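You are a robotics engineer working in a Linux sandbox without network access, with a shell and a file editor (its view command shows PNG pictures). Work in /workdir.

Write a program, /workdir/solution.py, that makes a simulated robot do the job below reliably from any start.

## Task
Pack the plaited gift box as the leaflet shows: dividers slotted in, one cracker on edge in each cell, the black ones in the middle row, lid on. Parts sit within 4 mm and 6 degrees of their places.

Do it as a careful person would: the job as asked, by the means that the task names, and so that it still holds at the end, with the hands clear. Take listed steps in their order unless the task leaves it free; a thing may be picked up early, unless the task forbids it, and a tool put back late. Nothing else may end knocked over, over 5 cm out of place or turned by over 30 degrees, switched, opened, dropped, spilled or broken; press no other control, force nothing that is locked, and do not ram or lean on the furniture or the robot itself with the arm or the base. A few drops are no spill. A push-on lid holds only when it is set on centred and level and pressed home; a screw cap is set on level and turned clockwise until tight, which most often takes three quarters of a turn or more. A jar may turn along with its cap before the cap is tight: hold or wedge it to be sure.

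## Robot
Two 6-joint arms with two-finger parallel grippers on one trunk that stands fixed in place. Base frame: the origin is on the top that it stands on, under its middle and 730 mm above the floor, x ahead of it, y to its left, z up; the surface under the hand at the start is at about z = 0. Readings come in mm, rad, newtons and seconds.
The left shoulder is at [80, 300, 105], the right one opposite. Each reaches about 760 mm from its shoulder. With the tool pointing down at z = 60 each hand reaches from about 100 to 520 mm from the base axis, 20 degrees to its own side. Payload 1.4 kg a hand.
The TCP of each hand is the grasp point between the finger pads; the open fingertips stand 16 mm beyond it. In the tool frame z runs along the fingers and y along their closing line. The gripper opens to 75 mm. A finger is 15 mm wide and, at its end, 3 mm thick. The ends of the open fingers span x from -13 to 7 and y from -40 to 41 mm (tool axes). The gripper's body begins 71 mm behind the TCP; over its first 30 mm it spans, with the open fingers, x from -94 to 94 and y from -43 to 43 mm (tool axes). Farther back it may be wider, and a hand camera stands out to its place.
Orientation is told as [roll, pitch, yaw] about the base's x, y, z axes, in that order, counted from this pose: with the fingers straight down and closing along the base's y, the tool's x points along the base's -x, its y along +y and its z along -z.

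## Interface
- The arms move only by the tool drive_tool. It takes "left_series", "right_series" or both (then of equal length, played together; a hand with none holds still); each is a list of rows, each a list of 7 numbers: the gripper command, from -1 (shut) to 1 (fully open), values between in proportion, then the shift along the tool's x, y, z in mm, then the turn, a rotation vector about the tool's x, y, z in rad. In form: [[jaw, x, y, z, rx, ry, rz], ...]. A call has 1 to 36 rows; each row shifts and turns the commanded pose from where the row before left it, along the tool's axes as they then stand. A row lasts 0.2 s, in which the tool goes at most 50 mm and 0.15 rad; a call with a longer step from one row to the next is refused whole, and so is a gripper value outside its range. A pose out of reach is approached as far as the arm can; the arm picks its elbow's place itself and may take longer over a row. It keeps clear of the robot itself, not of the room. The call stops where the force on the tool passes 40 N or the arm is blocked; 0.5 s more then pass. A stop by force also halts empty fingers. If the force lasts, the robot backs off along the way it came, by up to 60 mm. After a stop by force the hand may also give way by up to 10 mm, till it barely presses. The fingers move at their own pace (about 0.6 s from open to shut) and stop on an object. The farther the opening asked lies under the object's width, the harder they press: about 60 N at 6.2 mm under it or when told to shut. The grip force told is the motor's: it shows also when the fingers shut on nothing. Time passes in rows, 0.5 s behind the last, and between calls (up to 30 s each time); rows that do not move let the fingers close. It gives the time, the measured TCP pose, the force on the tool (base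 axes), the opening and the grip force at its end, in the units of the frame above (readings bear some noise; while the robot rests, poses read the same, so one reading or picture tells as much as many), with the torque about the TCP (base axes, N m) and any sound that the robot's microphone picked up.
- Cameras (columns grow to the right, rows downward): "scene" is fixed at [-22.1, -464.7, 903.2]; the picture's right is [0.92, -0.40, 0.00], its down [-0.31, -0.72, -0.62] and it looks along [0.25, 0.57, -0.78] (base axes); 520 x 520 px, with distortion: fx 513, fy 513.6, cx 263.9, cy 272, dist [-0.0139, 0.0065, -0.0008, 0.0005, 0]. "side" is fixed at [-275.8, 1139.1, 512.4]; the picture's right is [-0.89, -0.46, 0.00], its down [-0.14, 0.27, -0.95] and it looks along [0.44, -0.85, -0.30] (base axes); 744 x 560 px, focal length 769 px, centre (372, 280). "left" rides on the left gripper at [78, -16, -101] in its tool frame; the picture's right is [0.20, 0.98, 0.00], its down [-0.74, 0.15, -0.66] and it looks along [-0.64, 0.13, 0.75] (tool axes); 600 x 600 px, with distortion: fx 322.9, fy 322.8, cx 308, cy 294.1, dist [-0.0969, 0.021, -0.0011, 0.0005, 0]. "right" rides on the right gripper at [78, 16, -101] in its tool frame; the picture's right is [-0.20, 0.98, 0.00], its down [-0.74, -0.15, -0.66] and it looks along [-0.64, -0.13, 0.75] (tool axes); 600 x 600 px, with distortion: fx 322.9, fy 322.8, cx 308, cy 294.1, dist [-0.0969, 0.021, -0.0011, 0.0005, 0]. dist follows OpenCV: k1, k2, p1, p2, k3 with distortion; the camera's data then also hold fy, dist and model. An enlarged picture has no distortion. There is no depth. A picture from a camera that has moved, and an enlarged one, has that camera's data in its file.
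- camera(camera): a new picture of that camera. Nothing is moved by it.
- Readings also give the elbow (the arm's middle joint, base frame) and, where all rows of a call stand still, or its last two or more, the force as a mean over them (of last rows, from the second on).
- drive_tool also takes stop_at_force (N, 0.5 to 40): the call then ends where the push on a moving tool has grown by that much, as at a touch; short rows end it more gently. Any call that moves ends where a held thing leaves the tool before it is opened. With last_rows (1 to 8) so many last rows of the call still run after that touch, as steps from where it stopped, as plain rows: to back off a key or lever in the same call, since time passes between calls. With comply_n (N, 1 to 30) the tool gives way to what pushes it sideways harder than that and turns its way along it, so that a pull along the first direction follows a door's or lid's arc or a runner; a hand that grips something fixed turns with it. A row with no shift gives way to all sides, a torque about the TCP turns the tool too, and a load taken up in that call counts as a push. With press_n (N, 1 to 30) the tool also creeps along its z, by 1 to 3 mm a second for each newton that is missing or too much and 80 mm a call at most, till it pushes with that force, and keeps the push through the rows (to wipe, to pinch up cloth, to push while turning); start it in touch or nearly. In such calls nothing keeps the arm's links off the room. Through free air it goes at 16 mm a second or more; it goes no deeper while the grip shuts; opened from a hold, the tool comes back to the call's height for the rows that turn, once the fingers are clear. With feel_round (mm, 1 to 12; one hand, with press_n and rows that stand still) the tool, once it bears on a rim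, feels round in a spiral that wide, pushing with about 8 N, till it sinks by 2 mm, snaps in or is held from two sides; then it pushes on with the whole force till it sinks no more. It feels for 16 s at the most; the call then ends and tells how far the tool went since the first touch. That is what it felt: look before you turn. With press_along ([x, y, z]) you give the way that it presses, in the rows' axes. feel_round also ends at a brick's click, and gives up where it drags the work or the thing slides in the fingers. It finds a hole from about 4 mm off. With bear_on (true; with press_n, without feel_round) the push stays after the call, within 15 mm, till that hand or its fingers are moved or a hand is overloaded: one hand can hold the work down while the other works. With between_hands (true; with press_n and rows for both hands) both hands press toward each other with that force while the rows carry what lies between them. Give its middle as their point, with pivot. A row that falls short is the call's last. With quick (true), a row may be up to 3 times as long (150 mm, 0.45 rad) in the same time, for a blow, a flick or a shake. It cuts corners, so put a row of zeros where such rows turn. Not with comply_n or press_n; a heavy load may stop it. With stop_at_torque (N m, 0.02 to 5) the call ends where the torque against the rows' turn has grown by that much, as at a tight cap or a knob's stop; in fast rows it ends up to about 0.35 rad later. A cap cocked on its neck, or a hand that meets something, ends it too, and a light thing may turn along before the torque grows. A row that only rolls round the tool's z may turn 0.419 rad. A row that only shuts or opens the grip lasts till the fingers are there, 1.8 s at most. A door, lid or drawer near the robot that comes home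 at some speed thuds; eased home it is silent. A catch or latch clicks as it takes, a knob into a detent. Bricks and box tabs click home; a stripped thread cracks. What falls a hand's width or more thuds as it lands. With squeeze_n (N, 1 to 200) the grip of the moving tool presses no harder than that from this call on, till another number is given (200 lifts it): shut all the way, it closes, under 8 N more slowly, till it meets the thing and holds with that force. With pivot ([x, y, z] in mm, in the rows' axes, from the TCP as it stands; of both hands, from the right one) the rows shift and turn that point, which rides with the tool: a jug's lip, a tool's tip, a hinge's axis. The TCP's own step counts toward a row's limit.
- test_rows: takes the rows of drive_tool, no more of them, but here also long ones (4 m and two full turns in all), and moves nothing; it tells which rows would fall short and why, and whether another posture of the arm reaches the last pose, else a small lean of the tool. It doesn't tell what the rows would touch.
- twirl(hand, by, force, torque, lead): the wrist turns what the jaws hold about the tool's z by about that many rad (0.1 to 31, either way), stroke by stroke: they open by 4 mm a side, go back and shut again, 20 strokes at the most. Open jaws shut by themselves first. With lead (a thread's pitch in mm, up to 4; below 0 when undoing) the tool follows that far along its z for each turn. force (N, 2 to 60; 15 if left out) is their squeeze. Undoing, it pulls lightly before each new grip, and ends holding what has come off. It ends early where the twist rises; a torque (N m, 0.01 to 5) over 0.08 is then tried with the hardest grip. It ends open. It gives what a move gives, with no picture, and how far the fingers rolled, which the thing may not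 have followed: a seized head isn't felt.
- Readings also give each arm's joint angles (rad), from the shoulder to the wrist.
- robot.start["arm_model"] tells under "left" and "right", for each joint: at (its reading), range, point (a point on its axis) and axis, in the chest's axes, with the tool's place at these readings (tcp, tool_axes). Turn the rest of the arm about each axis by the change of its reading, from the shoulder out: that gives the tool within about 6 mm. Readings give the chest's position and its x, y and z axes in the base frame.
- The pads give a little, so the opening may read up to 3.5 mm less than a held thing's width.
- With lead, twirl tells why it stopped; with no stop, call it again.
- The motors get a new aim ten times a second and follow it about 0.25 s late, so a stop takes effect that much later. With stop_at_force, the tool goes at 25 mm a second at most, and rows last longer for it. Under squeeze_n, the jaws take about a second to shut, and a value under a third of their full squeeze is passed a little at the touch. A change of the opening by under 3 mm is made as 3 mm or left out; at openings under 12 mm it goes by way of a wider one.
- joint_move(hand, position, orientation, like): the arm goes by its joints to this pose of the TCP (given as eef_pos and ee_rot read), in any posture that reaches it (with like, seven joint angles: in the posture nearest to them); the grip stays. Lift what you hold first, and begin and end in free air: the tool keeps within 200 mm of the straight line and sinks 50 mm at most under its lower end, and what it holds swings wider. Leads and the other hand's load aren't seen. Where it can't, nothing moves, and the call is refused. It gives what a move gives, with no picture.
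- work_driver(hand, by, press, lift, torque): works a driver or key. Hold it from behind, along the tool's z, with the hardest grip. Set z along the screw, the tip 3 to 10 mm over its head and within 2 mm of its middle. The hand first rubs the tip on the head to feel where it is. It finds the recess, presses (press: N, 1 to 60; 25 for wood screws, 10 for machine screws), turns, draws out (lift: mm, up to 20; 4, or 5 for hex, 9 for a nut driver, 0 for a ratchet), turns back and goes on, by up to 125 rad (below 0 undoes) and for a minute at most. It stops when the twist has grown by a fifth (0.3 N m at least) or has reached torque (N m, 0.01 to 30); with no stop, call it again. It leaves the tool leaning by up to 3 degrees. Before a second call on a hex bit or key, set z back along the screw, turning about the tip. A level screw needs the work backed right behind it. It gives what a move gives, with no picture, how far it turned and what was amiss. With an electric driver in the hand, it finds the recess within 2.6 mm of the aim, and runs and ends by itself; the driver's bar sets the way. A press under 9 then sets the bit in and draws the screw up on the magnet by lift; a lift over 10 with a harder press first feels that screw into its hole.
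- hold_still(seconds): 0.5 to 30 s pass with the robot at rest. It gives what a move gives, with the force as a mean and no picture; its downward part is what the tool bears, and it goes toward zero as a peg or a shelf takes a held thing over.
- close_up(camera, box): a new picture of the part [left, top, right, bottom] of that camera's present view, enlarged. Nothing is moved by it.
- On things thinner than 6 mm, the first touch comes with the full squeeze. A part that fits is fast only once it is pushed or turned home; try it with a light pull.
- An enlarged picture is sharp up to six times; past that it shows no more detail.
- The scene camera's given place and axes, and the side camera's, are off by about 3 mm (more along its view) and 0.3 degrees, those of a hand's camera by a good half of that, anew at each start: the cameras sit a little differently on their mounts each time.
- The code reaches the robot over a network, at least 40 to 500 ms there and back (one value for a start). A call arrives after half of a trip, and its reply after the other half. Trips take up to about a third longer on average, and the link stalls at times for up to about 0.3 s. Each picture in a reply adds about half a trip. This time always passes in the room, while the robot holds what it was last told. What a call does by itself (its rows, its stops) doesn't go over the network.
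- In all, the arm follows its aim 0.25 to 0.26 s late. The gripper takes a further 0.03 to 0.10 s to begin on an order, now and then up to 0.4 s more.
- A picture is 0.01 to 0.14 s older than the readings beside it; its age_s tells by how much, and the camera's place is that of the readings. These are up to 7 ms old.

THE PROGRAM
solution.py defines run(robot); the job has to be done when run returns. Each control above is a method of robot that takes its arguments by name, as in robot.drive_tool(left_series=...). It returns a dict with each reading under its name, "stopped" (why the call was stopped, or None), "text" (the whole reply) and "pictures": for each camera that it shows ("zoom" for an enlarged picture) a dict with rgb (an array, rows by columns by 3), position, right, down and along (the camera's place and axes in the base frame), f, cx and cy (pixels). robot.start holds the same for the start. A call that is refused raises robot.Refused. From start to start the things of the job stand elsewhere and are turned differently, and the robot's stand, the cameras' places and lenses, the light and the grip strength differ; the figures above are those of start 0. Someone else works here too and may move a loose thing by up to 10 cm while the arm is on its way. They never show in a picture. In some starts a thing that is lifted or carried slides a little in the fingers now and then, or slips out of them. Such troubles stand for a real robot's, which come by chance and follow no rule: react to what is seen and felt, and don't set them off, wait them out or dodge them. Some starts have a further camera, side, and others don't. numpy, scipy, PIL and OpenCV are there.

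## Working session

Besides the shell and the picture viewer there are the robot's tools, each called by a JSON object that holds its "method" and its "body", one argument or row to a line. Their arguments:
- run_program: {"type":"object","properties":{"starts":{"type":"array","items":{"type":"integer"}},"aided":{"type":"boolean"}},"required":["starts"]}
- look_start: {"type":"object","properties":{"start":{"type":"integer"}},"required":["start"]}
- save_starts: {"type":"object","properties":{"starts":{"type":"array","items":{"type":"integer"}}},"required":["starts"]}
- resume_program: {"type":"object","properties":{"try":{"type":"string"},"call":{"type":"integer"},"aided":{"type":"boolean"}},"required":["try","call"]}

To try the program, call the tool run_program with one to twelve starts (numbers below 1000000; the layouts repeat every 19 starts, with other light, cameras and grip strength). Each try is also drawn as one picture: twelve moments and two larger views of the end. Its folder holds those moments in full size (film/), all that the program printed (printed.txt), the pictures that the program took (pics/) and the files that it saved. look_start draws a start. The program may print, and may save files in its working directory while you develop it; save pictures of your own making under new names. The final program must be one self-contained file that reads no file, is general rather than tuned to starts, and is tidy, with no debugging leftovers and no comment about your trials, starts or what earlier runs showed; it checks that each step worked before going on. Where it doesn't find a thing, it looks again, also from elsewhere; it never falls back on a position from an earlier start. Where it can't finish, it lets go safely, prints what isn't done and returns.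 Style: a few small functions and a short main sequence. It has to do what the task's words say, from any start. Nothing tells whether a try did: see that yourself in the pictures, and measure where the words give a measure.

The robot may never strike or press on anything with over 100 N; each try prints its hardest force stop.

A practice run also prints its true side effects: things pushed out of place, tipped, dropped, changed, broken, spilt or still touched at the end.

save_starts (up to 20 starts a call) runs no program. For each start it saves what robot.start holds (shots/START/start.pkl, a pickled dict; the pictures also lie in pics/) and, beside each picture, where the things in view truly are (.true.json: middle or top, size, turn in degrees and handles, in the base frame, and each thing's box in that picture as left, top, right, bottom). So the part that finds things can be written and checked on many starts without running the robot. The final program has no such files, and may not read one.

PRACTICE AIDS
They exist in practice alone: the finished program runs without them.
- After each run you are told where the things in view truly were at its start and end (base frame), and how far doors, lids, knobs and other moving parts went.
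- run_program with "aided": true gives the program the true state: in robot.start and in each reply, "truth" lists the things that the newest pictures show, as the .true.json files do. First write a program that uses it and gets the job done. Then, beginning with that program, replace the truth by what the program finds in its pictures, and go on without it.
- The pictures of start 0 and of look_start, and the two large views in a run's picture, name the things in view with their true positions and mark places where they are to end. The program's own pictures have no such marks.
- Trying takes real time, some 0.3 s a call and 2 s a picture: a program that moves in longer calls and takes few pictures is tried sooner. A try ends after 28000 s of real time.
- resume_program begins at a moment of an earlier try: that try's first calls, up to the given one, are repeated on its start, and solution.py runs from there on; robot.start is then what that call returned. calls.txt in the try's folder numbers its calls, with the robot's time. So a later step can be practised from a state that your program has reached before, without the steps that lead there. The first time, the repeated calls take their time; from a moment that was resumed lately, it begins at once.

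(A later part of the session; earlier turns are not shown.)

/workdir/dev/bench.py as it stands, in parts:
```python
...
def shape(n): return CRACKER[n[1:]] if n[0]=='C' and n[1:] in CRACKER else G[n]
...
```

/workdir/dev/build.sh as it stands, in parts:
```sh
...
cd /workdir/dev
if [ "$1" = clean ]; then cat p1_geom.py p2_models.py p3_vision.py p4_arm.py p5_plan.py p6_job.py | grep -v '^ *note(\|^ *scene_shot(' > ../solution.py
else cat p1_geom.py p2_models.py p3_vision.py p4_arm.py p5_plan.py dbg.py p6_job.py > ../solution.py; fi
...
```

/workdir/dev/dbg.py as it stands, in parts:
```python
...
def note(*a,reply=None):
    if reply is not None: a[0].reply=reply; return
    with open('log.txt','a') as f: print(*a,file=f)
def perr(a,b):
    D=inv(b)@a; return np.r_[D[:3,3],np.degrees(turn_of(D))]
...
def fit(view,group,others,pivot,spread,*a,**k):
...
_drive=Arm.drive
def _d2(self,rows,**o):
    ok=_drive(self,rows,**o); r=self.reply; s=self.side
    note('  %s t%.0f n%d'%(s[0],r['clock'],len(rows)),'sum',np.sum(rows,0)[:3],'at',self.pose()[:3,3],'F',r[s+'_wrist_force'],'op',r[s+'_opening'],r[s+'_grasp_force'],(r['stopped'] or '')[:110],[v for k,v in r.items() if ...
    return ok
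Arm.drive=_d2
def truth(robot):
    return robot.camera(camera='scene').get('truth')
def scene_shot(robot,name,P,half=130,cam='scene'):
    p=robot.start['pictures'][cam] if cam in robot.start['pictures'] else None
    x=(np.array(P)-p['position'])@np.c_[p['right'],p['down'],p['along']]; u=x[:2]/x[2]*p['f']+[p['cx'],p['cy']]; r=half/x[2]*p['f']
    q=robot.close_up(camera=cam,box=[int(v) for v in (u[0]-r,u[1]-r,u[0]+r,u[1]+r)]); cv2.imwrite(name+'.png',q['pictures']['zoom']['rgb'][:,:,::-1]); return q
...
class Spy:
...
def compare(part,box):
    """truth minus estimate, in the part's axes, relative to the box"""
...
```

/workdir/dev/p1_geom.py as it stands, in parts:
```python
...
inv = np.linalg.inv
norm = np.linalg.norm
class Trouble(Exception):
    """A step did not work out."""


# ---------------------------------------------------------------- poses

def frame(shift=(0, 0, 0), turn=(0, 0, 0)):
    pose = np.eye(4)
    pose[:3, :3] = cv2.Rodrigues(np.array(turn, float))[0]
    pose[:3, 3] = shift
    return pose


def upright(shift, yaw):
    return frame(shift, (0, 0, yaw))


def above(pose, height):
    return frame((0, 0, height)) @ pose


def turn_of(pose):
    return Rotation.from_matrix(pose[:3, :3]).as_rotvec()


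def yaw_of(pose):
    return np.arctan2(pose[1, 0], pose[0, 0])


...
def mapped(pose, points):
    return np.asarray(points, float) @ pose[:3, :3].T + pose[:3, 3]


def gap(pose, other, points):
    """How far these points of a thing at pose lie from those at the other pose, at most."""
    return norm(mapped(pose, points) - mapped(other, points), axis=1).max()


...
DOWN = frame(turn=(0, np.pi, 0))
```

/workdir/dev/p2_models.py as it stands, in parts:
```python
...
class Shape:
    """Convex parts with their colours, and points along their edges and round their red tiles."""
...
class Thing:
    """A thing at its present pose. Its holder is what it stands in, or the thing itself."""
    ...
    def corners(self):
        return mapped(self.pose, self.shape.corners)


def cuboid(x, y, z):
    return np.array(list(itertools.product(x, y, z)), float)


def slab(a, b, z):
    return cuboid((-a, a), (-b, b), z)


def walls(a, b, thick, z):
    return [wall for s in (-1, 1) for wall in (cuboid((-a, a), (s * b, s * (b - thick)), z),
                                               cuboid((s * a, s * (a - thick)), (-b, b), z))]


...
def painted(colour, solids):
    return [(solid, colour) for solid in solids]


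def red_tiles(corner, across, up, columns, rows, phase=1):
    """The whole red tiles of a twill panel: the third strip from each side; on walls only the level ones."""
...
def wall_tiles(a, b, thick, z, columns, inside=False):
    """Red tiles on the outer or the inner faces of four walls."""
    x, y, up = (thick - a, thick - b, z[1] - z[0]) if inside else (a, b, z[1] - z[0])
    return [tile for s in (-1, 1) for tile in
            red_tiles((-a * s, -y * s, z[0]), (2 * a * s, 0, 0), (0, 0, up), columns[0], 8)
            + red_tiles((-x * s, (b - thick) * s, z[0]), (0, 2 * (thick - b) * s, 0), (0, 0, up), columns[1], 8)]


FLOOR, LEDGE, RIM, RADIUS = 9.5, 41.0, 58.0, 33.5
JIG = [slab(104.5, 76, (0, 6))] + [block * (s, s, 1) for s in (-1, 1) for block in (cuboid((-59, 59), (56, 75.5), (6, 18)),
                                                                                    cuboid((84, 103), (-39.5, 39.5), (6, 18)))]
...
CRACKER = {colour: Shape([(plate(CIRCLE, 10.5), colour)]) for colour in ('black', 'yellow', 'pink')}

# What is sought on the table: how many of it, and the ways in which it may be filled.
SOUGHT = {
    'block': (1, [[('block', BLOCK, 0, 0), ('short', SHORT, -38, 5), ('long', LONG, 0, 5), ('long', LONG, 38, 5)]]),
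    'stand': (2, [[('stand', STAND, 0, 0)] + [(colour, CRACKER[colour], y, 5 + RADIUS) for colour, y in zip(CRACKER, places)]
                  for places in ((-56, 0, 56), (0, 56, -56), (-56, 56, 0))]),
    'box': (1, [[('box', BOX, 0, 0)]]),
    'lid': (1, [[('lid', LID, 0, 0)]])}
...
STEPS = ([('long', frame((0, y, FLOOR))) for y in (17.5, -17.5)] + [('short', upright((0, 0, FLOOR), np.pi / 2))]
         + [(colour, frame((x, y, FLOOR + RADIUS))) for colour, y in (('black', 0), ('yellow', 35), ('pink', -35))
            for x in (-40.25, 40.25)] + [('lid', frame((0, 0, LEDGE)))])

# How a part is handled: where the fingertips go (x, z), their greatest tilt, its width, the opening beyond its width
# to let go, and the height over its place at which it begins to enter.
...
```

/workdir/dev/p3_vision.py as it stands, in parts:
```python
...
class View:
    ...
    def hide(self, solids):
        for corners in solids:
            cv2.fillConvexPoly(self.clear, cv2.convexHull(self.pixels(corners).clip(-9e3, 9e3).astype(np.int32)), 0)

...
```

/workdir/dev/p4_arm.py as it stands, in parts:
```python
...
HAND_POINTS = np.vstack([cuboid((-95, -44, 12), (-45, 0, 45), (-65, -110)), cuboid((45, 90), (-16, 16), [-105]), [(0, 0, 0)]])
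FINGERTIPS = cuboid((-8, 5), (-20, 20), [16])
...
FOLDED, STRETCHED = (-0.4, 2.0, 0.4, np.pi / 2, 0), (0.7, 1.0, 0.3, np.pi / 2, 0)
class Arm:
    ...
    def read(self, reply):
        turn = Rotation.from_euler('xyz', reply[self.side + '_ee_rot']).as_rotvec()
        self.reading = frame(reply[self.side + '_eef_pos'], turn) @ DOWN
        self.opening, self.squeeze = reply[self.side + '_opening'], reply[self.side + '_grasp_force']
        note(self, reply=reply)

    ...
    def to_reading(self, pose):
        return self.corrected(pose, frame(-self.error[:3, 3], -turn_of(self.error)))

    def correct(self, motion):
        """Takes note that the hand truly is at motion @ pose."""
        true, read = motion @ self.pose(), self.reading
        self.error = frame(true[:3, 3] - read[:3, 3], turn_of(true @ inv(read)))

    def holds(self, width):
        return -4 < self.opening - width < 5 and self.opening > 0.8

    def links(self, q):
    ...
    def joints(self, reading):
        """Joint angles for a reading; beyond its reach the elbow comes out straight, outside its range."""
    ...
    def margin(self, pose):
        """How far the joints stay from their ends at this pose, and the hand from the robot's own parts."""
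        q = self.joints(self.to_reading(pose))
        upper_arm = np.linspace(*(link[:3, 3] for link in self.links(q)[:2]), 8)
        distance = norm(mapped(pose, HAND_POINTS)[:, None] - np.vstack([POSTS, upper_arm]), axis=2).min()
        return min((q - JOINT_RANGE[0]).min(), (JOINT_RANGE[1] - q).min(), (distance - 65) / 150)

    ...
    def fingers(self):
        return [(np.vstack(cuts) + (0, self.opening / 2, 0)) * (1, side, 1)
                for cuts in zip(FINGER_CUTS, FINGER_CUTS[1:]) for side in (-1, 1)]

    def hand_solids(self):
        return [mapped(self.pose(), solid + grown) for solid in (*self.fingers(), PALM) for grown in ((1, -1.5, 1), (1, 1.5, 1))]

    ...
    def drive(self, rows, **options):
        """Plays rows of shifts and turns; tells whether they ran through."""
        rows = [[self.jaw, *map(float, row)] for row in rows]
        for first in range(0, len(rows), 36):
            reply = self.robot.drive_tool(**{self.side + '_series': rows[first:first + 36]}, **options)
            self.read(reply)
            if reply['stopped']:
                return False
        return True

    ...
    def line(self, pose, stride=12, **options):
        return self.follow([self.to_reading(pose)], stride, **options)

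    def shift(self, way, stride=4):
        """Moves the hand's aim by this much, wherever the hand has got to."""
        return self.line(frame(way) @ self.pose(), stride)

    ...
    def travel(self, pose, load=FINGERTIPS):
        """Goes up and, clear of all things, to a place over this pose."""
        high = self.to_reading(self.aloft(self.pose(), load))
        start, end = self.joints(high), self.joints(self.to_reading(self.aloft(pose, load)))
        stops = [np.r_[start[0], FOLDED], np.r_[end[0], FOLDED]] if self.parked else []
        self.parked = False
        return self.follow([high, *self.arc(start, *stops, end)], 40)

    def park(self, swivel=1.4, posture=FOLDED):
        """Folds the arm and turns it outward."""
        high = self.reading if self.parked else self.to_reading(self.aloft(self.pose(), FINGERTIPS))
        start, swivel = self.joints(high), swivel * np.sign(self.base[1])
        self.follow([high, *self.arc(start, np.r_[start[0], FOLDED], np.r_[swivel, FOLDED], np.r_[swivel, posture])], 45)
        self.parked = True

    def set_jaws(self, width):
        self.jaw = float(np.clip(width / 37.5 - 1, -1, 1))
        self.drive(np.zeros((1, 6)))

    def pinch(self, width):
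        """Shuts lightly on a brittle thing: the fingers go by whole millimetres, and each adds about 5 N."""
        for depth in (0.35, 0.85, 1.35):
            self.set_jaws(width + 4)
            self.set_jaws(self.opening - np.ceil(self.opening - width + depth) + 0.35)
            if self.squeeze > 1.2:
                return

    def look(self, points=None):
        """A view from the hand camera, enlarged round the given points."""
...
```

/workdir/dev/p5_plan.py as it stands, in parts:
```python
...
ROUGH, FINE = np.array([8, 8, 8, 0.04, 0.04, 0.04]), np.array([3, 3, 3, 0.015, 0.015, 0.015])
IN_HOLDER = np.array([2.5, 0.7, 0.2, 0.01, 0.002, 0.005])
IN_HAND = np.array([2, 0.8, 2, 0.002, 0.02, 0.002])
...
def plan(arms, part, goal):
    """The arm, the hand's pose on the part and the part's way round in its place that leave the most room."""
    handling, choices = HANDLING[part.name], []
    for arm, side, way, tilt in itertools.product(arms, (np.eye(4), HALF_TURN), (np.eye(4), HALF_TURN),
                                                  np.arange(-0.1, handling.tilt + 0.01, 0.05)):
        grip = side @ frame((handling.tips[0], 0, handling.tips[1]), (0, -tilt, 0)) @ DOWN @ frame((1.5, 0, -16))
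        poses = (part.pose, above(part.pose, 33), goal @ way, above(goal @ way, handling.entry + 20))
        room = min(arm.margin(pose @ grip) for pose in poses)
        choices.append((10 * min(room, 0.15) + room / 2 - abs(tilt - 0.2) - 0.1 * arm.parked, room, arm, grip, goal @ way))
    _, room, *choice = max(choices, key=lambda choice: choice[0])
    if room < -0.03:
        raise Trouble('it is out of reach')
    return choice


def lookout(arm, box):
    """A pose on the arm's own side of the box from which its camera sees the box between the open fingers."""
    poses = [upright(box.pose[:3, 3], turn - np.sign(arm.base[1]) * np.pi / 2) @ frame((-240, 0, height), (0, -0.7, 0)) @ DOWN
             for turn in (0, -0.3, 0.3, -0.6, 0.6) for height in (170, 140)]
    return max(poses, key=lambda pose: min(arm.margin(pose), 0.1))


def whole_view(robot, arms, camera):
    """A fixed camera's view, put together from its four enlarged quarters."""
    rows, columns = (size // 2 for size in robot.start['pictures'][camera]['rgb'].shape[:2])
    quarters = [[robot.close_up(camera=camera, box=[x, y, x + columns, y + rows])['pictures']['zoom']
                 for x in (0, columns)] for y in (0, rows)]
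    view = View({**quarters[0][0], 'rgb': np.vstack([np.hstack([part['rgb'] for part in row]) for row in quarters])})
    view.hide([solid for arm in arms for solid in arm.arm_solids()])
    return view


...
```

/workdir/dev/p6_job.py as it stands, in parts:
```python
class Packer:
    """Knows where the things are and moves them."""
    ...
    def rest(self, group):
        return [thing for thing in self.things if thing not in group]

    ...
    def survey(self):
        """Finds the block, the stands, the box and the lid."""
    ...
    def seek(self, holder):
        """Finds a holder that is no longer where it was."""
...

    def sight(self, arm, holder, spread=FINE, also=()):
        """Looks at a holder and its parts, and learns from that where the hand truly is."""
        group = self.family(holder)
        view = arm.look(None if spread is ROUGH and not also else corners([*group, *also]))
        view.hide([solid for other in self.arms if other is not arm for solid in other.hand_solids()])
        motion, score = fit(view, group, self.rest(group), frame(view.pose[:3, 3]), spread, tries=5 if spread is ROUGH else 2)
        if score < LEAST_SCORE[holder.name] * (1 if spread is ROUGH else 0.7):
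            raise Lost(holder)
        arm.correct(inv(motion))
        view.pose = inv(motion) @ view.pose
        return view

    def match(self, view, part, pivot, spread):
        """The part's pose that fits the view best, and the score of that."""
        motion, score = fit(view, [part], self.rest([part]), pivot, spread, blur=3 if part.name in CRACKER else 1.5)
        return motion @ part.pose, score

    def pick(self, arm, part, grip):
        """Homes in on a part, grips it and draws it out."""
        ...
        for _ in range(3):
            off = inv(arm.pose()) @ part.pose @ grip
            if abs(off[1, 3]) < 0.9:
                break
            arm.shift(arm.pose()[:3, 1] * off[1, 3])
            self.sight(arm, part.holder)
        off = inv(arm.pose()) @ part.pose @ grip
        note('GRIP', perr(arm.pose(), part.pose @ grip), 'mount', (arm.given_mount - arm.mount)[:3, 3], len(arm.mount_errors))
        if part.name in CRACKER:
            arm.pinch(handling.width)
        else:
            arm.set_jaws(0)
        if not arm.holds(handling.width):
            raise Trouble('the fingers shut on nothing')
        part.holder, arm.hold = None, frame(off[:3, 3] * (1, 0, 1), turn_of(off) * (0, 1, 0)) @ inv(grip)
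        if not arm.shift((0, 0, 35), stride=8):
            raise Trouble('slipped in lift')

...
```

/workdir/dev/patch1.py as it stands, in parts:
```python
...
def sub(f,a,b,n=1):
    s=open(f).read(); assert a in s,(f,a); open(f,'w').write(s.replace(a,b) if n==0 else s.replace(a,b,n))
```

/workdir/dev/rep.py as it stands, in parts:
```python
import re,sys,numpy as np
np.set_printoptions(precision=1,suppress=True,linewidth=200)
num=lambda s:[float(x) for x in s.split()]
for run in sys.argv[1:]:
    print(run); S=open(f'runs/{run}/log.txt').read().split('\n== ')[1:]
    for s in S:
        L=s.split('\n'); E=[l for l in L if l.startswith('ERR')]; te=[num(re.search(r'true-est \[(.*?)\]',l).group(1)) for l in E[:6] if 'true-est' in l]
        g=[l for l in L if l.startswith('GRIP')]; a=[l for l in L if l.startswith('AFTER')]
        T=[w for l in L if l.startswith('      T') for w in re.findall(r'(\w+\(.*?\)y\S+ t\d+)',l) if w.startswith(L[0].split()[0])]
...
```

```bash
cd /workdir; python3 dev/rep.py 021_start{1,4,5,7,8,9} | grep -v '^  lid' | cut -c1-120
```

```text
021_start1
  long  l n 11 te [ 0.3  0.4 -0.2] last [0.2 0.5 1.8] (19,-1,32)y-90 t0 
  long  l n 11 te [ 0.6 -0.1  1.2] last [0.9 0.1 0.1] (-17,-2,32)y-90 t0 
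  short l n 11 te [-1.7  0.5  2.1] last [ 0.3 -0.8 -0.1] (0,-2,32)y0 t0 
  black l n 14 te [-0.5 -0.1  0.9] last [ 0.6  0.2 -0.4] (1,38,43)y-90 t90 
  black r n 25 te [-0.5 -0.2  1.2] last [-0.9 -0.1  0.2] (-1,-40,44)y-90 t90 
  yello l n 14 te [-0.5 -0.6  0.3] last [-0.1  0.3  0.6] (35,40,43)y-90 t90 
  yello r n 14 te [-0.2 -0.3  1.2] last [ 0.1 -0.6  1.1] (33,-39,43)y-89 t90 
  pink  l n 14 te [-0.  -0.4  2.1] last [ 0.2 -0.  -1.5] (-36,39,43)y-90 t90 
  pink  r n 14 te [-1.   0.7  0.8] last [-1.6 -1.3  0.3] (-34,-39,43)y-90 t90 
021_start4
  long  l n 11 te [ 0.5 -0.  -0.7] last [-0.4  0.4  2.3] (17,-1,32)y-90 t0 
  long  l n 11 te [ 0.6 -0.4  0. ] last [-0.8  0.3  0.9] (-18,0,32)y-91 t0 
  short l n 11 te [-0.8 -0.5  2.3] last [ 1.  -0.2 -0.9] (-1,-1,32)y-1 t0 
  black l n 14 te [-0.3  0.5  1.5] last [-0.4  1.1 -0.4] (1,41,43)y-90 t90 
  black r n 14 te [ 0.4 -0.3  1.5] last [ 0.4 -1.6 -1.5] (0,-39,43)y90 t90 
  yello l n 14 te [-0.2 -0.1  0.1] last [0.2 1.3 0.4] (36,40,43)y-91 t90 
  yello r n 14 te [-0.3 -0.7  1.7] last [-0.7 -1.3  1.2] (35,-40,43)y90 t90 
  pink  l n 14 te [0.7 1.6 1.9] last [ 1.3 -0.6 -0.1] (-36,39,43)y-90 t90 
  pink  r n 14 te [-0.1  0.4  3.1] last [-0.4 -0.7 -1.2] (-35,-40,43)y-90 t90 
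021_start5
  long  l n 12 te [ 0.8  0.1 -0.5] last [0.1 0.5 1.3] (17,-1,32)y-90 t1 
  long  l n 11 te [0.3 0.  2.9] last [ 0.7  1.3 -1.2] (-18,-2,32)y-90 t0 
  short l n 25 te [-1.4 -0.2  2.4] last [-1.   0.6 -0.8] (-1,-1,32)y0 t0 
  black r n 14 te [-1.7  0.   2.2] last [-0.6  1.   0.8] (1,40,43)y-90 t90 
  black r n 14 te [-0.6 -0.4  1.8] last [ 0.2  0.8 -0.3] (0,-39,43)y-90 t90 
  yello r n 14 te [0.4 0.9 0.6] last [ 0.9  0.9 -0.2] (35,39,43)y-90 t90 
  yello r n 14 te [-0.1  0.1  3.1] last [ 0.2 -0.1  0.4] (33,-40,43)y-90 t90 
  pink  r n 14 te [-3.   1.4 -1.1] last [ 1.5 -0.2  1.3] (-36,42,43)y-90 t90 
  pink  r n 14 te [-3.9  2.3 -0.4] last [1.7 0.2 3.8] (-33,-38,43)y-90 t90 
021_start7
  long  l n 12 te [ 1.   0.1 -0.4] last [-0.1  0.7  0.8] (19,1,32)y-90 t0 
  long  l n 11 te [-0.9 -1.   3. ] last [0.9 0.6 2.2] (-17,1,32)y-90 t0 
  short l n 11 te [-0.2 -0.2  1.9] last [ 0.7  1.2 -0.9] (2,1,32)y0 t0 
  black l n 14 te [-0.1  0.1  1.3] last [0.4 0.  0.3] (1,41,43)y-90 t90 
  black r n 14 te [0.  1.8 0.9] last [-1.2  0.8  0.6] (0,-40,44)y91 t90 
  yello r n 14 te [-1.6  2.  -0.5] last [-1.4  1.1  2.8] (37,42,43)y-89 t90 
  yello r n 14 te [-0.6  1.   0.8] last [-0.1  0.6  0.1] (36,-39,43)y90 t90 
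  pink  r n 14 te [-1.2  1.8  1.5] last [-1.4  0.6  1.2] (-33,42,44)y-90 t90 
  pink  r n 14 te [ 2.  -0.4 -4.2] last [ 0.3 -0.9  3.3] (-35,-38,43)y90 t90 
021_start8
  long  l n 11 te [0. 0. 1.] last [0.2 0.9 1.1] (19,-1,32)y-90 t0 
  long  l n 11 te [ 0.3 -0.1  0.8] last [ 1.   0.6 -0.6] (-16,-1,32)y-90 t0 
  short l n 11 te [-1.2 -0.5  2.8] last [ 1.  -1.1 -2. ] (2,-1,32)y0 t0 
  black l n 14 te [0.1 0.4 1.6] last [ 0.1 -0.2 -0.7] (2,40,43)y-90 t90 
  black r n 14 te [ 0.4 -0.2  0.9] last [-0.  0.  0.] (1,-39,44)y-90 t90 
  yello l n 14 te [-0.9  0.5  0.6] last [ 1.1 -0.3  0.6] (37,40,43)y-90 t90 
  yello r n 14 te [0.4 0.1 0.1] last [-0.6 -0.   0.5] (35,-39,44)y-90 t90 
  pink  l n 14 te [0.8 0.6 2.6] last [-1.1 -0.8  1.6] (-33,38,44)y90 t90 
  pink  r n 14 te [-1.5  0.6  1.6] last [-0.4 -1.6 -1.2] (-36,-40,44)y-90 t90 
021_start9
  long  l n 11 te [ 0.6  0.2 -0.8] last [-0.4  0.   1.8] (18,0,32)y-90 t0 
  long  l n 11 te [0.7 0.2 0.1] last [0.8 0.3 0.9] (-17,-1,32)y-90 t0 
  short l n 11 te [-0.8 -0.6  2.4] last [-0.7 -0.7 -1.6] (0,-1,32)y0 t0 
  black l n 14 te [0.7 0.2 1.2] last [ 1.6  0.1 -0.6] (1,38,43)y-90 t90 
  black r n 14 te [-0.3  0.2  2.5] last [ 0.2 -0.4 -0.9] (0,-40,43)y91 t90 
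  yello r n 14 te [ 2.2 -2.2  1. ] last [-0.1 -0.1  1.3] (35,41,43)y-90 t90 
  yello r n 14 te [ 0.8 -0.3  1.3] last [ 1.1 -0.1  0.2] (35,-36,43)y90 t90 
  pink  r n 14 te [2.5 1.2 4.2] last [ 0.3 -0.4 -1.2] (-37,38,43)y-90 t90 
  pink  r n 14 te [ 1.2 -0.4  0.6] last [ 0.7 -0.9  0.4] (-32,-38,43)y90 t90 
```

```bash
cd /workdir/dev
cat > /tmp/p.py <<'E'
from patch1 import sub
import re
s=open('p2_models.py').read()
a=s.index('JIG = '); b=s.index('LID = ')
s=s[:a]+'''JIG = Shape(painted('oak', [slab(104.5, 76, (0, 6))] + [stop * (s, s, 1) for s in (-1, 1) for stop in (
    cuboid((-59, 59), (56, 75.5), (6, 18)), cuboid((84, 103), (-39.5, 39.5), (6, 18)))]))
BOX = Shape(painted('straw', walls(83, 55, 4, (6, RIM)) + walls(88, 60, 5, (LEDGE - 6, LEDGE)) + [slab(82, 54, (6, FLOOR))]),
            red_tiles((-83, -55, FLOOR), (166, 0, 0), (0, 110, 0), 28, 18, phase=3)
            + wall_tiles(83.25, 55.25, 4.25, (FLOOR, 57.3), (28, 17)) + wall_tiles(83, 55, 4, (FLOOR, 57.3), (28, 17), inside=True))
'''+s[b:]
a=s.index('# How a part is handled')
s=s[:a]+'''# How a part is handled: where the fingertips go (x, z), their least and greatest tilt, its width, the opening beyond
# its width to let go, and the height over its place at which it begins to enter.
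Handling = collections.namedtuple('Handling', 'tips tilts width slack entry')
HANDLING = {'long': Handling((-8, 27), (-0.1, 0.5), 3, 10, 49), 'short': Handling((0, 33), (-0.1, 0.35), 3, 10, 48),
            'lid': Handling((0, 55), (-0.1, 0.6), 16, 14, RIM - LEDGE),
            **dict.fromkeys(CRACKER, Handling((0, 16), (-0.35, 0.6), 23, 4, 44))}

# The lid goes on with one corner first: its height, how far it stands out at that corner, and its share of the slant.
LID_WAY = [(height, 1.5, 1) for height in (52, 45, 39, 34, 29, 25, 22)] + [
    (20.5, 0.3, 1), (19, -0.5, 1), (15, -0.5, 1), (11, -0.3, 0.6), (7, 0, 0.3)]


'''
s=s.replace("[[('box', BOX, 0, 0)]]","[[('box', BOX, 0, 0), ('jig', JIG, 0, 0)]]").replace("\n\n\n\n# What is sought","\n\n# What is sought")
open('p2_models.py','w').write(s)
sub('p4_arm.py',"""        q = self.joints(self.to_reading(pose))
        upper_arm""","""        reading = self.to_reading(pose)
        q = self.joints(reading)
        upper_arm""")
sub('p4_arm.py',"mapped(pose, HAND_POINTS)[:, None] -","mapped(reading, HAND_POINTS)[:, None] -")
sub('p4_arm.py',"""    def holds(self, width):
        return -4 < self.opening - width < 5 and self.opening > 0.8
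""","""    def grips(self):
        return self.opening > 0.8 and self.squeeze > 0.5
""")
sub('p4_arm.py',"""            if reply['stopped']:
                return False
""","""            if self.hold is not None and not self.grips():
                self.hold = None
                raise Slipped
            if reply['stopped']:
                return False
""")
sub('p1_geom.py',"""    \"\"\"A step did not work out.\"\"\"
""","""    \"\"\"A step did not work out.\"\"\"


class Lost(Trouble):
    \"\"\"The thing given as its argument is not where it was last seen.\"\"\"


class Slipped(Trouble):
    \"\"\"The part has left the fingers.\"\"\"
""")
sub('p5_plan.py',"np.arange(-0.1, handling.tilt + 0.01, 0.05)","np.arange(*handling.tilts + np.array([0, 0.01]), 0.05)")
sub('p5_plan.py',"room < -0.03","room < -0.1")
s=open('p5_plan.py').read(); a=s.index('def lookout'); b=s.index('def whole_view')
s=s[:a]+'''def lookout(arm, box):
    """A pose on the arm's own side of the box from which its camera sees two of its walls between the open fingers."""
    poses = [upright(box.pose[:3, 3], (turn - np.pi / 2) * np.sign(arm.base[1])) @ frame((-220, 0, height), (0, -tilt, 0)) @ DOWN
             for turn in (0.6, 0.45, -0.45, 0.3, -0.3, 0) for height, tilt in ((150, 0.6), (160, 0.4), (130, 0.7))]
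    return max(poses, key=lambda pose: min(arm.margin(pose), 0.1))


def descent(part, goal, eye):
    """The poses through which a part goes down till it has entered its place."""
    if part.name != 'lid':
        return [above(goal, HANDLING[part.name].entry + height) for height in (28, 21, 15, 10, 6, 2, -2, -6, -10)]
    x, y = np.sign(mapped(inv(goal), eye.pose()[:3, 3])[:2])
    return [goal @ frame((x * out, y * out, height), (-0.075 * y * slant, 0.05 * x * slant, 0)) for height, out, slant in LID_WAY]


'''+s[b:]
s=s.replace("IN_HOLDER =","IN_JIG = np.array([1.5, 1.5, 0.2, 0.002, 0.002, 0.01])\nIN_HOLDER =")
open('p5_plan.py','w').write(s)
s=open('p6_job.py').read(); a=s.index('        if part.name in CRACKER:\n            arm.pinch'); 
s=s[:a]+'''        if norm(off[:3, 3]) > 4:
            raise Trouble('the hand does not get there')
        if part.name in CRACKER:
            arm.pinch(handling.width)
        else:
            arm.set_jaws(0)
        if not arm.grips():
            raise Trouble('the fingers shut on nothing')
        part.holder, arm.hold = None, frame(off[:3, 3] * (1, 0, 1), turn_of(off) * (0, 1, 0)) @ inv(grip)
        arm.shift((0, 0, 35), stride=8)

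    def watch(self, eye, arm, part, spread=FINE):
        """Looks at the box and at the part in the hand."""
        part.pose = arm.pose() @ arm.hold
        if eye is arm:
            view = self.sight(arm, self.box, spread)
            part.pose = arm.pose() @ arm.hold
            pose, score = self.match(view, part, part.pose @ frame(inv(arm.hold)[:3, 3]), IN_HAND)
            if score > 0.25:
                if gap(pose, part.pose, part.shape.corners) > 4:
                    arm.hold = inv(arm.pose()) @ pose
                part.pose = pose
        else:
            view = eye.look(corners([self.box, part]))
            view.hide(arm.hand_solids())
            motion, _ = fit(view, [self.box], self.rest([self.box]), self.box.pose, IN_JIG)
            view.pose = inv(motion) @ view.pose
            motion, _ = fit(view, [part], self.rest([part]), arm.pose(), spread, tries=5 if spread is ROUGH else 2)
            arm.correct(motion)
            part.pose = arm.pose() @ arm.hold

    def enter(self, eye, arm, part, goal):
        """Lowers the part step by step, keeping it lined up; tells whether it has entered."""
        for aim in descent(part, goal, eye):
            arm.line(aim @ inv(part.pose) @ arm.pose(), stride=5)
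            self.watch(eye, arm, part)
            note('ERR', round(aim[2, 3] - goal[2, 3]), perr(part.pose, aim), compare(part, self.box))
            if part.pose[2, 3] > max(aim[2, 3] + 3, goal[2, 3] + HANDLING[part.name].entry - 5) and aim[2, 3] < goal[2, 3] + HANDLING[part.name].entry:
                return False
        return True

    def place(self, arm, part, goal):
        """Carries a part over its place, lines it up, lowers it home and lets go."""
        handling, eye = HANDLING[part.name], arm
        if part.name == 'lid':
            eye = next(other for other in self.arms if other is not arm)
            eye.set_jaws(75)
            eye.travel(lookout(eye, self.box))
            for spread in (ROUGH, FINE):
                self.sight(eye, self.box, spread)
        arm.travel(goal @ inv(arm.hold), np.vstack([FINGERTIPS, mapped(arm.hold, part.shape.corners)]))
        self.watch(eye, arm, part, ROUGH)
        if not any(self.enter(eye, arm, part, goal) for _ in range(4)):
            raise Trouble('it does not go in')
        for height in (27, 18, 11, 5, -1) if part.name in CRACKER else (3, -2):
            if part.name in ('long', 'short'):
                arm.shift((0, 0, min(0, height + goal[2, 3] - part.pose[2, 3])))
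            else:
                arm.line(above(goal, height) @ inv(part.pose) @ arm.pose(), stride=5)
            self.watch(eye, arm, part)
            note('ERR', height, perr(part.pose, goal), compare(part, self.box))
        arm.hold = None
        arm.set_jaws(handling.width + handling.slack)
        arm.shift((0, 0, 30), stride=6)
        part.pose, part.holder = goal, self.box
        pose, score = self.match(self.sight(eye, self.box), part, goal, np.array([2, 2, 2, 0.03, 0.01, 0.02]))
        note('AFTER', round(score, 2), perr(pose, goal), compare(Thing(part.name, part.shape, pose), self.box))

    def pack(self, name, place):
        goal = self.box.pose @ place
        part = min((thing for thing in self.things if thing.name == name and thing not in self.packed),
                   key=lambda thing: norm(thing.pose[:2, 3] - goal[:2, 3]))
        for _ in range(3):
            arm, grip, way = plan(self.arms, part, goal)
            note('==', name, arm.side, grip[:3, 2], part.pose[:3, 3])
            try:
                self.pick(arm, part, grip)
            except Lost as lost:
                note('TROUBLE lost', lost.args[0].name)
                self.seek(lost.args[0])
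                continue
            except Slipped:
                raise
            except Trouble as trouble:
                note('TROUBLE', repr(trouble))
                continue
            self.place(arm, part, way)
            self.packed.append(part)
            return
        raise Trouble('it could not be taken')


def run(robot):
    note((robot := Spy(robot)) and '')
    packer = Packer(robot)
    try:
        packer.survey()
        note([(t.name, t.pose[:2, 3], round(np.degrees(yaw_of(t.pose)))) for t in packer.things])
        for name, place in STEPS:
            try:
                packer.pack(name, place)
            except Trouble as trouble:
                print(name, repr(trouble)[:40], end='; ')
                note('TROUBLE', name, repr(trouble), [(t['name'], t['centre'], t['yaw'], t['tilt']) for t in truth(robot) or [] if name in t['name']])
                if name == 'lid' or not isinstance(trouble, Slipped):
                    break
                for arm in packer.arms:
                    arm.set_jaws(30)
                packer.things = [t for t in packer.things if t.holder]
    except Trouble as trouble:
        print('Not done:', repr(trouble))
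    for arm in packer.arms:
        arm.hold = None
        arm.park(2.4, STRETCHED)
    scene_shot(robot, 'end', packer.box.pose[:3, 3] + (0, 0, 40))
'''
s=s.replace("spread=FINE, also=()","spread=FINE").replace("None if spread is ROUGH and not also else corners([*group, *also])","None if spread is ROUGH else corners(group)")
open('p6_job.py','w').write(s)
sub('dbg.py',"""    ok=_drive(self,rows,**o); r=self.reply; s=self.side
    note(""","""    try: return _drive(self,rows,**o)
    finally: r=self.reply; s=self.side; note(""")
sub('dbg.py',"""or '')
    return ok
""","""or '')
""")
E
PYTHONPATH=. python3 /tmp/p.py && python3 feas.py | cut -c1-95 && ./build.sh; grep -h ' op 2[0-9]' ../runs/021_start*/log.txt | awk '{for(i=1;i<=NF;i++) if($i=="op") print $(i+2)}' | sort -n | uniq -c | awk '$2<2.5{printf "%s:%s ",$2,$1}'
```

```text
 0 lL 27/-20 lL 18/-20 sL 31/-20 bL  4/-25 bR 18/20 yL  8/ 0 yR 18/25 pL 14/20 pL 17/-45 lR 19/
 1 lL 24/20 lL 18/20 sL 17/20 bL 23/20 bR 26/20 yL 18/20 yR 23/20 pL 27/20 pR 26/20 lR 15/-30 [
 2 lL 22/30 lL 17/40 sR 20/-30 bL 16/20 bR 19/20 yL 16/25 yR 24/20 pL 21/20 pR  6/-10 lR 19/-20
 3 lL 17/25 lL 13/50 sL 17/35 bL 16/-20 bR 13/ 5 yR 21/20 yR 24/20 pL 21/20 pR  3/-35 lR 20/-20
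 4 lL 30/20 lL 25/20 sL 26/20 bL -6/ 5 bR 24/20 yL  5/ 5 yR 19/20 pL 23/20 pR 16/10 lR 15/-20 [
 5 lL 20/25 lL 15/45 sL 17/35 bL 16/20 bR 14/ 5 yL 16/25 yR 24/20 pL 21/20 pR  4/-35 lR 21/20 [
 6 lR 26/-20 lR 25/-20 sR 34/-20 bR 16/20 bR 23/20 yR 17/20 yR 22/20 pR 14/20 pR 23/20 lR 17/25
 7 lL 20/25 lL 19/20 sL 17/35 bL 16/20 bR 26/20 yL 16/25 yR 24/20 pL 21/20 pR 21/20 lR 15/20 [-
 8 lL 22/20 lL 14/40 sL 17/20 bL 12/10 bR 26/20 yL 18/20 yR 23/20 pL 27/20 pR 24/20 lR 19/-20 [
 9 lL 20/25 lL 17/25 sL 17/35 bL 15/-30 bR 19/20 yR 21/20 yR 24/20 pL 21/20 pR 10/-5 lR 21/-20 
10 lL 24/20 lL 20/25 sL 17/20 bL 21/-20 bR 26/20 yL 18/20 yR 23/20 pL 27/20 pR 22/20 lR 21/-20 
11 lL 24/20 lL 14/20 sL 17/20 bL 22/-20 bR 26/20 yL 18/20 yR 23/20 pL 27/20 pR 23/20 lR 15/-30 
12 lL 20/25 lL 21/35 sL 17/35 bL 16/20 bR 10/ 0 yL 16/25 yR 24/20 pL 21/20 pR  0/-35 lR 23/-20 
13 lL 20/25 lL 17/35 sR 27/-35 bL 16/20 bR 15/10 yL 16/25 yR 24/20 pL 21/20 pR  5/ 0 lR 21/-20 
14 lL 30/20 lL 19/20 sL 26/20 bL -4/ 5 bR 19/20 yL  5/ 5 yR 19/20 pL 22/20 pR  3/ 0 lR 15/20 [-
15 lR 26/-20 lR 16/-20 sR 34/-20 bR 16/20 bR 23/20 yR 17/20 yR 22/20 pR 14/20 pR 23/20 lR 14/-2
16 lL 31/20 lL 33/20 sL 21/20 bL -6/-10 bR 17/10 yL 10/10 yR 28/20 pL 30/20 pR  1/-15 lR 25/-20
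17 lL 25/20 lL 15/20 sL 26/20 bL -6/-15 bR 24/20 yL  9/ 5 yR 19/20 pL 29/20 pR 22/20 lR 15/-20 
18 lL 31/20 lL 27/20 sL 21/20 bL 25/20 bR 22/20 yL 25/20 yR 28/20 pL 30/20 pR  9/-5 lR 25/-20 [
925 ../solution.py
0.0:157 0.1:159 0.2:26 0.3:1 0.9:1 1.2:1 
```

```bash
cd /workdir/dev; wc -l p?_*.py dbg.py; grep -c '' ../solution.py; grep -n 'def ' p6_job.py; grep -h ' op 2[0-9]' ../runs/021_start*/log.txt | awk '{for(i=1;i<=NF;i++) if($i=="op") print $(i+2)}' | sort -n | uniq -c | awk '$2>=0.3{printf "%s:%s ",$2,$1}' | cut -c1-300
```

```text
   73 p1_geom.py
  125 p2_models.py
  185 p3_vision.py
  190 p4_arm.py
   67 p5_plan.py
  200 p6_job.py
   85 dbg.py
  925 total
925
4:    def __init__(self, robot):
8:    def family(self, holder):
11:    def rest(self, group):
14:    def missing(self):
17:    def survey(self):
35:    def seek(self, holder):
46:    def sight(self, arm, holder, spread=FINE):
58:    def match(self, view, part, pivot, spread):
63:    def pick(self, arm, part, grip):
97:    def watch(self, eye, arm, part, spread=FINE):
117:    def enter(self, eye, arm, part, goal):
127:    def place(self, arm, part, goal):
154:    def pack(self, name, place):
178:def run(robot):
0.3:1 0.9:1 1.2:1 3.4:1 3.7:2 3.8:3 3.9:3 4.0:9 4.1:6 4.2:23 4.3:25 4.4:20 4.5:42 4.6:24 4.7:33 4.8:28 4.9:39 5.0:34 5.1:38 5.2:38 5.3:44 5.4:41 5.5:33 5.6:33 5.7:41 5.8:29 5.9:26 6.0:23 6.1:19 6.2:11 6.3:19 6.4:15 6.5:7 6.6:6 6.7:7 6.8:1 6.9:3 7.0:3 7.1:2 7.8:1 
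```

{"method": "run_program", "body": {
  "starts": [0,1,4,5,7,9],
  "aided": true
}}

```text
start 0: the program ran to its end; ended at 136 s after 88 calls; force stops 0; side effects: none; picture: runs/025_start0/film.png
truly, at the start (base frame, mm): plaited lid middle [433.0, -148.0, 36.0], turned -78.0 degrees; long cream divider middle [449.0, 294.0, 27.0], turned -95.0 degrees; long cream divider middle [487.0, 290.0, 27.0], turned -95.0 degrees; short brown divider middle [411.0, 297.0, 27.0], turned -95.0 degrees; black fried cracker middle [149.0, 237.0, 38.0], turned -73.0 degrees; yellow fried cracker middle [202.0, 254.0, 38.0], turned -73.0 degrees; pink fried cracker middle [255.0, 271.0, 38.0], turned -73.0 degrees; pink fried cracker middle [134.0, -159.0, 38.0], turned -60.0 degrees; black fried cracker middle [183.0, -131.0, 38.0], turned -60.0 degrees; yellow fried cracker middle [231.0, -102.0, 38.0], turned -60.0 degrees; slotted block middle [449.0, 294.0, 9.0], turned -95.0 degrees; orange crank wheel middle [308.0, 445.0, 23.0], turned -90.0 degrees; cooling stand middle [202.0, 254.0, 17.0], turned -73.0 degrees; clear lid middle [445.0, 490.0, 13.0], turned -90.0 degrees; brass bush middle [235.0, 470.0, 5.0], turned -90.0 degrees; plaited gift box middle [290.0, 70.0, 32.0], turned -90.0 degrees
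truly, at the end (base frame, mm): plaited lid middle [433.0, -148.0, 36.0], turned -78.0 degrees; long cream divider middle [457.0, 141.0, 2.0], turned 172.0 degrees; long cream divider middle [487.0, 290.0, 27.0], turned -95.0 degrees; short brown divider middle [411.0, 297.0, 27.0], turned -95.0 degrees; black fried cracker middle [149.0, 237.0, 38.0], turned -73.0 degrees; yellow fried cracker middle [202.0, 254.0, 38.0], turned -73.0 degrees; pink fried cracker middle [255.0, 271.0, 38.0], turned -73.0 degrees; pink fried cracker middle [134.0, -159.0, 38.0], turned -60.0 degrees; black fried cracker middle [183.0, -131.0, 38.0], turned -60.0 degrees; yellow fried cracker middle [231.0, -102.0, 38.0], turned -60.0 degrees; slotted block middle [449.0, 294.0, 9.0], turned -95.0 degrees; plaited gift box middle [290.0, 69.0, 32.0], turned -90.0 degrees; leaflet middle [639.0, 70.0, 133.0], turned -90.0 degrees; cooling stand middle [202.0, 254.0, 17.0], turned -73.0 degrees; orange crank wheel middle [308.0, 445.0, 23.0], turned -90.0 degrees; clear lid middle [445.0, 490.0, 13.0], turned -90.0 degrees
long Trouble('it does not go in');

start 1: the program ran to its end; ended at 669 s after 542 calls; force stops 0; side effects: none; picture: runs/025_start1/film.png
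truly, at the start (base frame, mm): plaited lid middle [448.0, -90.0, 36.0], turned -80.0 degrees; long cream divider middle [439.0, 143.0, 27.0], turned -94.0 degrees; long cream divider middle [477.0, 141.0, 27.0], turned -94.0 degrees; short brown divider middle [401.0, 145.0, 27.0], turned -94.0 degrees; black fried cracker middle [176.0, 124.0, 38.0], turned -53.0 degrees; yellow fried cracker middle [221.0, 158.0, 38.0], turned -53.0 degrees; pink fried cracker middle [266.0, 191.0, 38.0], turned -53.0 degrees; pink fried cracker middle [190.0, -185.0, 38.0], turned -116.0 degrees; black fried cracker middle [240.0, -210.0, 38.0], turned -116.0 degrees; yellow fried cracker middle [290.0, -235.0, 38.0], turned -116.0 degrees; orange crank wheel middle [308.0, 345.0, 23.0], turned -90.0 degrees; clear lid middle [445.0, 390.0, 13.0], turned -90.0 degrees; slotted block middle [439.0, 143.0, 9.0], turned -94.0 degrees; white gear middle [320.0, 440.0, 6.0], turned -90.0 degrees; cooling stand middle [240.0, -210.0, 17.0], turned -116.0 degrees; brass bush middle [235.0, 370.0, 5.0], turned -90.0 degrees
truly, at the end (base frame, mm): plaited lid middle [290.0, -32.0, 78.0], turned -90.0 degrees; long cream divider middle [307.0, -31.0, 32.0], turned -90.0 degrees; long cream divider middle [272.0, -31.0, 32.0], turned -90.0 degrees; short brown divider middle [289.0, -31.0, 32.0], turned 0.0 degrees; black fried cracker middle [291.0, 9.0, 44.0], turned -90.0 degrees; yellow fried cracker middle [326.0, 9.0, 44.0], turned -90.0 degrees; pink fried cracker middle [254.0, 8.0, 44.0], turned -90.0 degrees; pink fried cracker middle [254.0, -71.0, 44.0], turned -90.0 degrees; black fried cracker middle [290.0, -71.0, 44.0], turned -90.0 degrees; yellow fried cracker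 middle [323.0, -71.0, 44.0], turned -90.0 degrees

start 4: the program ran to its end; ended at 702 s after 542 calls; force stops 0; side effects: none; picture: runs/025_start4/film.png
truly, at the start (base frame, mm): plaited lid middle [468.0, -190.0, 36.0], turned -91.0 degrees; long cream divider middle [449.0, 171.0, 27.0], turned -76.0 degrees; long cream divider middle [486.0, 180.0, 27.0], turned -76.0 degrees; short brown divider middle [412.0, 162.0, 27.0], turned -76.0 degrees; black fried cracker middle [146.0, 217.0, 38.0], turned -103.0 degrees; yellow fried cracker middle [201.0, 205.0, 38.0], turned -103.0 degrees; pink fried cracker middle [256.0, 192.0, 38.0], turned -103.0 degrees; pink fried cracker middle [249.0, -229.0, 38.0], turned -71.0 degrees; black fried cracker middle [302.0, -211.0, 38.0], turned -71.0 degrees; yellow fried cracker middle [355.0, -193.0, 38.0], turned -71.0 degrees; cooling stand middle [302.0, -211.0, 17.0], turned -71.0 degrees; orange crank wheel middle [308.0, 395.0, 23.0], turned -90.0 degrees; slotted block middle [449.0, 171.0, 9.0], turned -76.0 degrees; clear lid middle [445.0, 440.0, 13.0], turned -90.0 degrees; brass bush middle [235.0, 420.0, 5.0], turned -90.0 degrees; white gear middle [320.0, 490.0, 6.0], turned -90.0 degrees
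truly, at the end (base frame, mm): plaited lid middle [290.0, 18.0, 78.0], turned -90.0 degrees; long cream divider middle [307.0, 19.0, 32.0], turned -90.0 degrees; long cream divider middle [272.0, 19.0, 32.0], turned -90.0 degrees; short brown divider middle [289.0, 19.0, 32.0], turned 0.0 degrees; black fried cracker middle [290.0, 61.0, 44.0], turned -89.0 degrees; yellow fried cracker middle [324.0, 59.0, 44.0], turned -90.0 degrees; pink fried cracker middle [254.0, 59.0, 44.0], turned -90.0 degrees; pink fried cracker middle [254.0, -16.0, 43.0], turned -90.0 degrees; black fried cracker middle [290.0, -21.0, 44.0], turned 90.0 degrees; yellow fried cracker middle [325.0, -20.0, 44.0], turned 90.0 degrees

start 5: the program ran to its end; ended at 604 s after 551 calls; force stops 0; side effects: none; picture: runs/025_start5/film.png
truly, at the start (base frame, mm): plaited lid middle [436.0, -359.0, 36.0], turned -91.0 degrees; long cream divider middle [463.0, 155.0, 27.0], turned -96.0 degrees; long cream divider middle [501.0, 151.0, 27.0], turned -96.0 degrees; short brown divider middle [425.0, 159.0, 27.0], turned -96.0 degrees; black fried cracker middle [162.0, 143.0, 38.0], turned -115.0 degrees; yellow fried cracker middle [212.0, 119.0, 38.0], turned -115.0 degrees; pink fried cracker middle [263.0, 95.0, 38.0], turned -115.0 degrees; pink fried cracker middle [199.0, -292.0, 38.0], turned -95.0 degrees; black fried cracker middle [255.0, -297.0, 38.0], turned -95.0 degrees; yellow fried cracker middle [311.0, -302.0, 38.0], turned -95.0 degrees; clear lid middle [445.0, 340.0, 13.0], turned -90.0 degrees; orange crank wheel middle [308.0, 295.0, 23.0], turned -90.0 degrees; white gear middle [320.0, 390.0, 6.0], turned -90.0 degrees; cooling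 stand middle [255.0, -297.0, 17.0], turned -95.0 degrees; slotted block middle [463.0, 155.0, 9.0], turned -96.0 degrees; brass bush middle [235.0, 320.0, 5.0], turned -90.0 degrees
truly, at the end (base frame, mm): plaited lid middle [290.0, -80.0, 78.0], turned 90.0 degrees; long cream divider middle [307.0, -81.0, 32.0], turned -90.0 degrees; long cream divider middle [272.0, -81.0, 32.0], turned -90.0 degrees; short brown divider middle [290.0, -81.0, 32.0], turned 0.0 degrees; black fried cracker middle [290.0, -39.0, 44.0], turned -90.0 degrees; yellow fried cracker middle [325.0, -41.0, 44.0], turned -90.0 degrees; pink fried cracker middle [255.0, -40.0, 44.0], turned -90.0 degrees; pink fried cracker middle [255.0, -120.0, 44.0], turned 90.0 degrees; black fried cracker middle [290.0, -121.0, 44.0], turned -90.0 degrees; yellow fried cracker middle [311.0, -304.0, 38.0], turned -95.0 degrees
yellow Slipped();

start 7: the program ran to its end; ended at 524 s after 466 calls; force stops 0; side effects: none; picture: runs/025_start7/film.png
truly, at the start (base frame, mm): plaited lid middle [461.0, -299.0, 36.0], turned -87.0 degrees; long cream divider middle [441.0, 134.0, 27.0], turned -79.0 degrees; long cream divider middle [478.0, 141.0, 27.0], turned -79.0 degrees; short brown divider middle [404.0, 127.0, 27.0], turned -79.0 degrees; black fried cracker middle [182.0, 162.0, 38.0], turned -96.0 degrees; yellow fried cracker middle [237.0, 156.0, 38.0], turned -96.0 degrees; pink fried cracker middle [293.0, 150.0, 38.0], turned -96.0 degrees; pink fried cracker middle [233.0, -325.0, 38.0], turned -57.0 degrees; black fried cracker middle [280.0, -294.0, 38.0], turned -57.0 degrees; yellow fried cracker middle [327.0, -263.0, 38.0], turned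 -57.0 degrees; clear lid middle [445.0, 340.0, 13.0], turned -90.0 degrees; orange crank wheel middle [308.0, 295.0, 23.0], turned -90.0 degrees; cooling stand middle [280.0, -294.0, 17.0], turned -57.0 degrees; white gear middle [320.0, 390.0, 6.0], turned -90.0 degrees; brass bush middle [235.0, 320.0, 5.0], turned -90.0 degrees; slotted block middle [441.0, 134.0, 9.0], turned -79.0 degrees
truly, at the end (base frame, mm): plaited lid middle [461.0, -299.0, 36.0], turned -87.0 degrees; long cream divider middle [308.0, -81.0, 32.0], turned -91.0 degrees; long cream divider middle [272.0, -81.0, 32.0], turned -91.0 degrees; short brown divider middle [290.0, -81.0, 32.0], turned -1.0 degrees; black fried cracker middle [290.0, -40.0, 44.0], turned -91.0 degrees; yellow fried cracker middle [324.0, -41.0, 44.0], turned -91.0 degrees; pink fried cracker middle [257.0, -35.0, 43.0], turned -90.0 degrees; pink fried cracker middle [215.0, -333.0, 39.0], turned -57.0 degrees; black fried cracker middle [248.0, -308.0, 48.0], turned -57.0 degrees; yellow fried cracker middle [326.0, -121.0, 44.0], turned 89.0 degrees
black Slipped(); pink Trouble('it could not be taken');

start 9: the program ran to its end; ended at 760 s after 515 calls; force stops 0; side effects: none; picture: runs/025_start9/film.png
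truly, at the start (base frame, mm): plaited lid middle [442.0, -306.0, 36.0], turned -97.0 degrees; long cream divider middle [453.0, 121.0, 27.0], turned -88.0 degrees; long cream divider middle [491.0, 122.0, 27.0], turned -88.0 degrees; short brown divider middle [415.0, 119.0, 27.0], turned -88.0 degrees; black fried cracker middle [134.0, 72.0, 38.0], turned -81.0 degrees; yellow fried cracker middle [190.0, 80.0, 38.0], turned -81.0 degrees; pink fried cracker middle [245.0, 89.0, 38.0], turned -81.0 degrees; pink fried cracker middle [220.0, -317.0, 38.0], turned -66.0 degrees; black fried cracker middle [271.0, -294.0, 38.0], turned -66.0 degrees; yellow fried cracker middle [322.0, -271.0, 38.0], turned -66.0 degrees; clear lid middle [445.0, 340.0, 13.0], turned -90.0 degrees; orange crank wheel middle [308.0, 295.0, 23.0], turned -90.0 degrees; white gear middle [320.0, 390.0, 6.0], turned -90.0 degrees; cooling stand middle [271.0, -294.0, 17.0], turned -66.0 degrees; brass bush middle [235.0, 320.0, 5.0], turned -90.0 degrees; slotted block middle [453.0, 121.0, 9.0], turned -88.0 degrees
truly, at the end (base frame, mm): plaited lid middle [291.0, -82.0, 78.0], turned -90.0 degrees; long cream divider middle [308.0, -81.0, 32.0], turned -90.0 degrees; long cream divider middle [273.0, -81.0, 32.0], turned -90.0 degrees; short brown divider middle [291.0, -81.0, 32.0], turned -1.0 degrees; black fried cracker middle [292.0, -43.0, 44.0], turned -90.0 degrees; yellow fried cracker middle [324.0, -41.0, 44.0], turned -90.0 degrees; pink fried cracker middle [256.0, -115.0, 43.0], turned 89.0 degrees; black fried cracker middle [292.0, -122.0, 44.0], turned 90.0 degrees; yellow fried cracker middle [327.0, -117.0, 44.0], turned 90.0 degrees
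```

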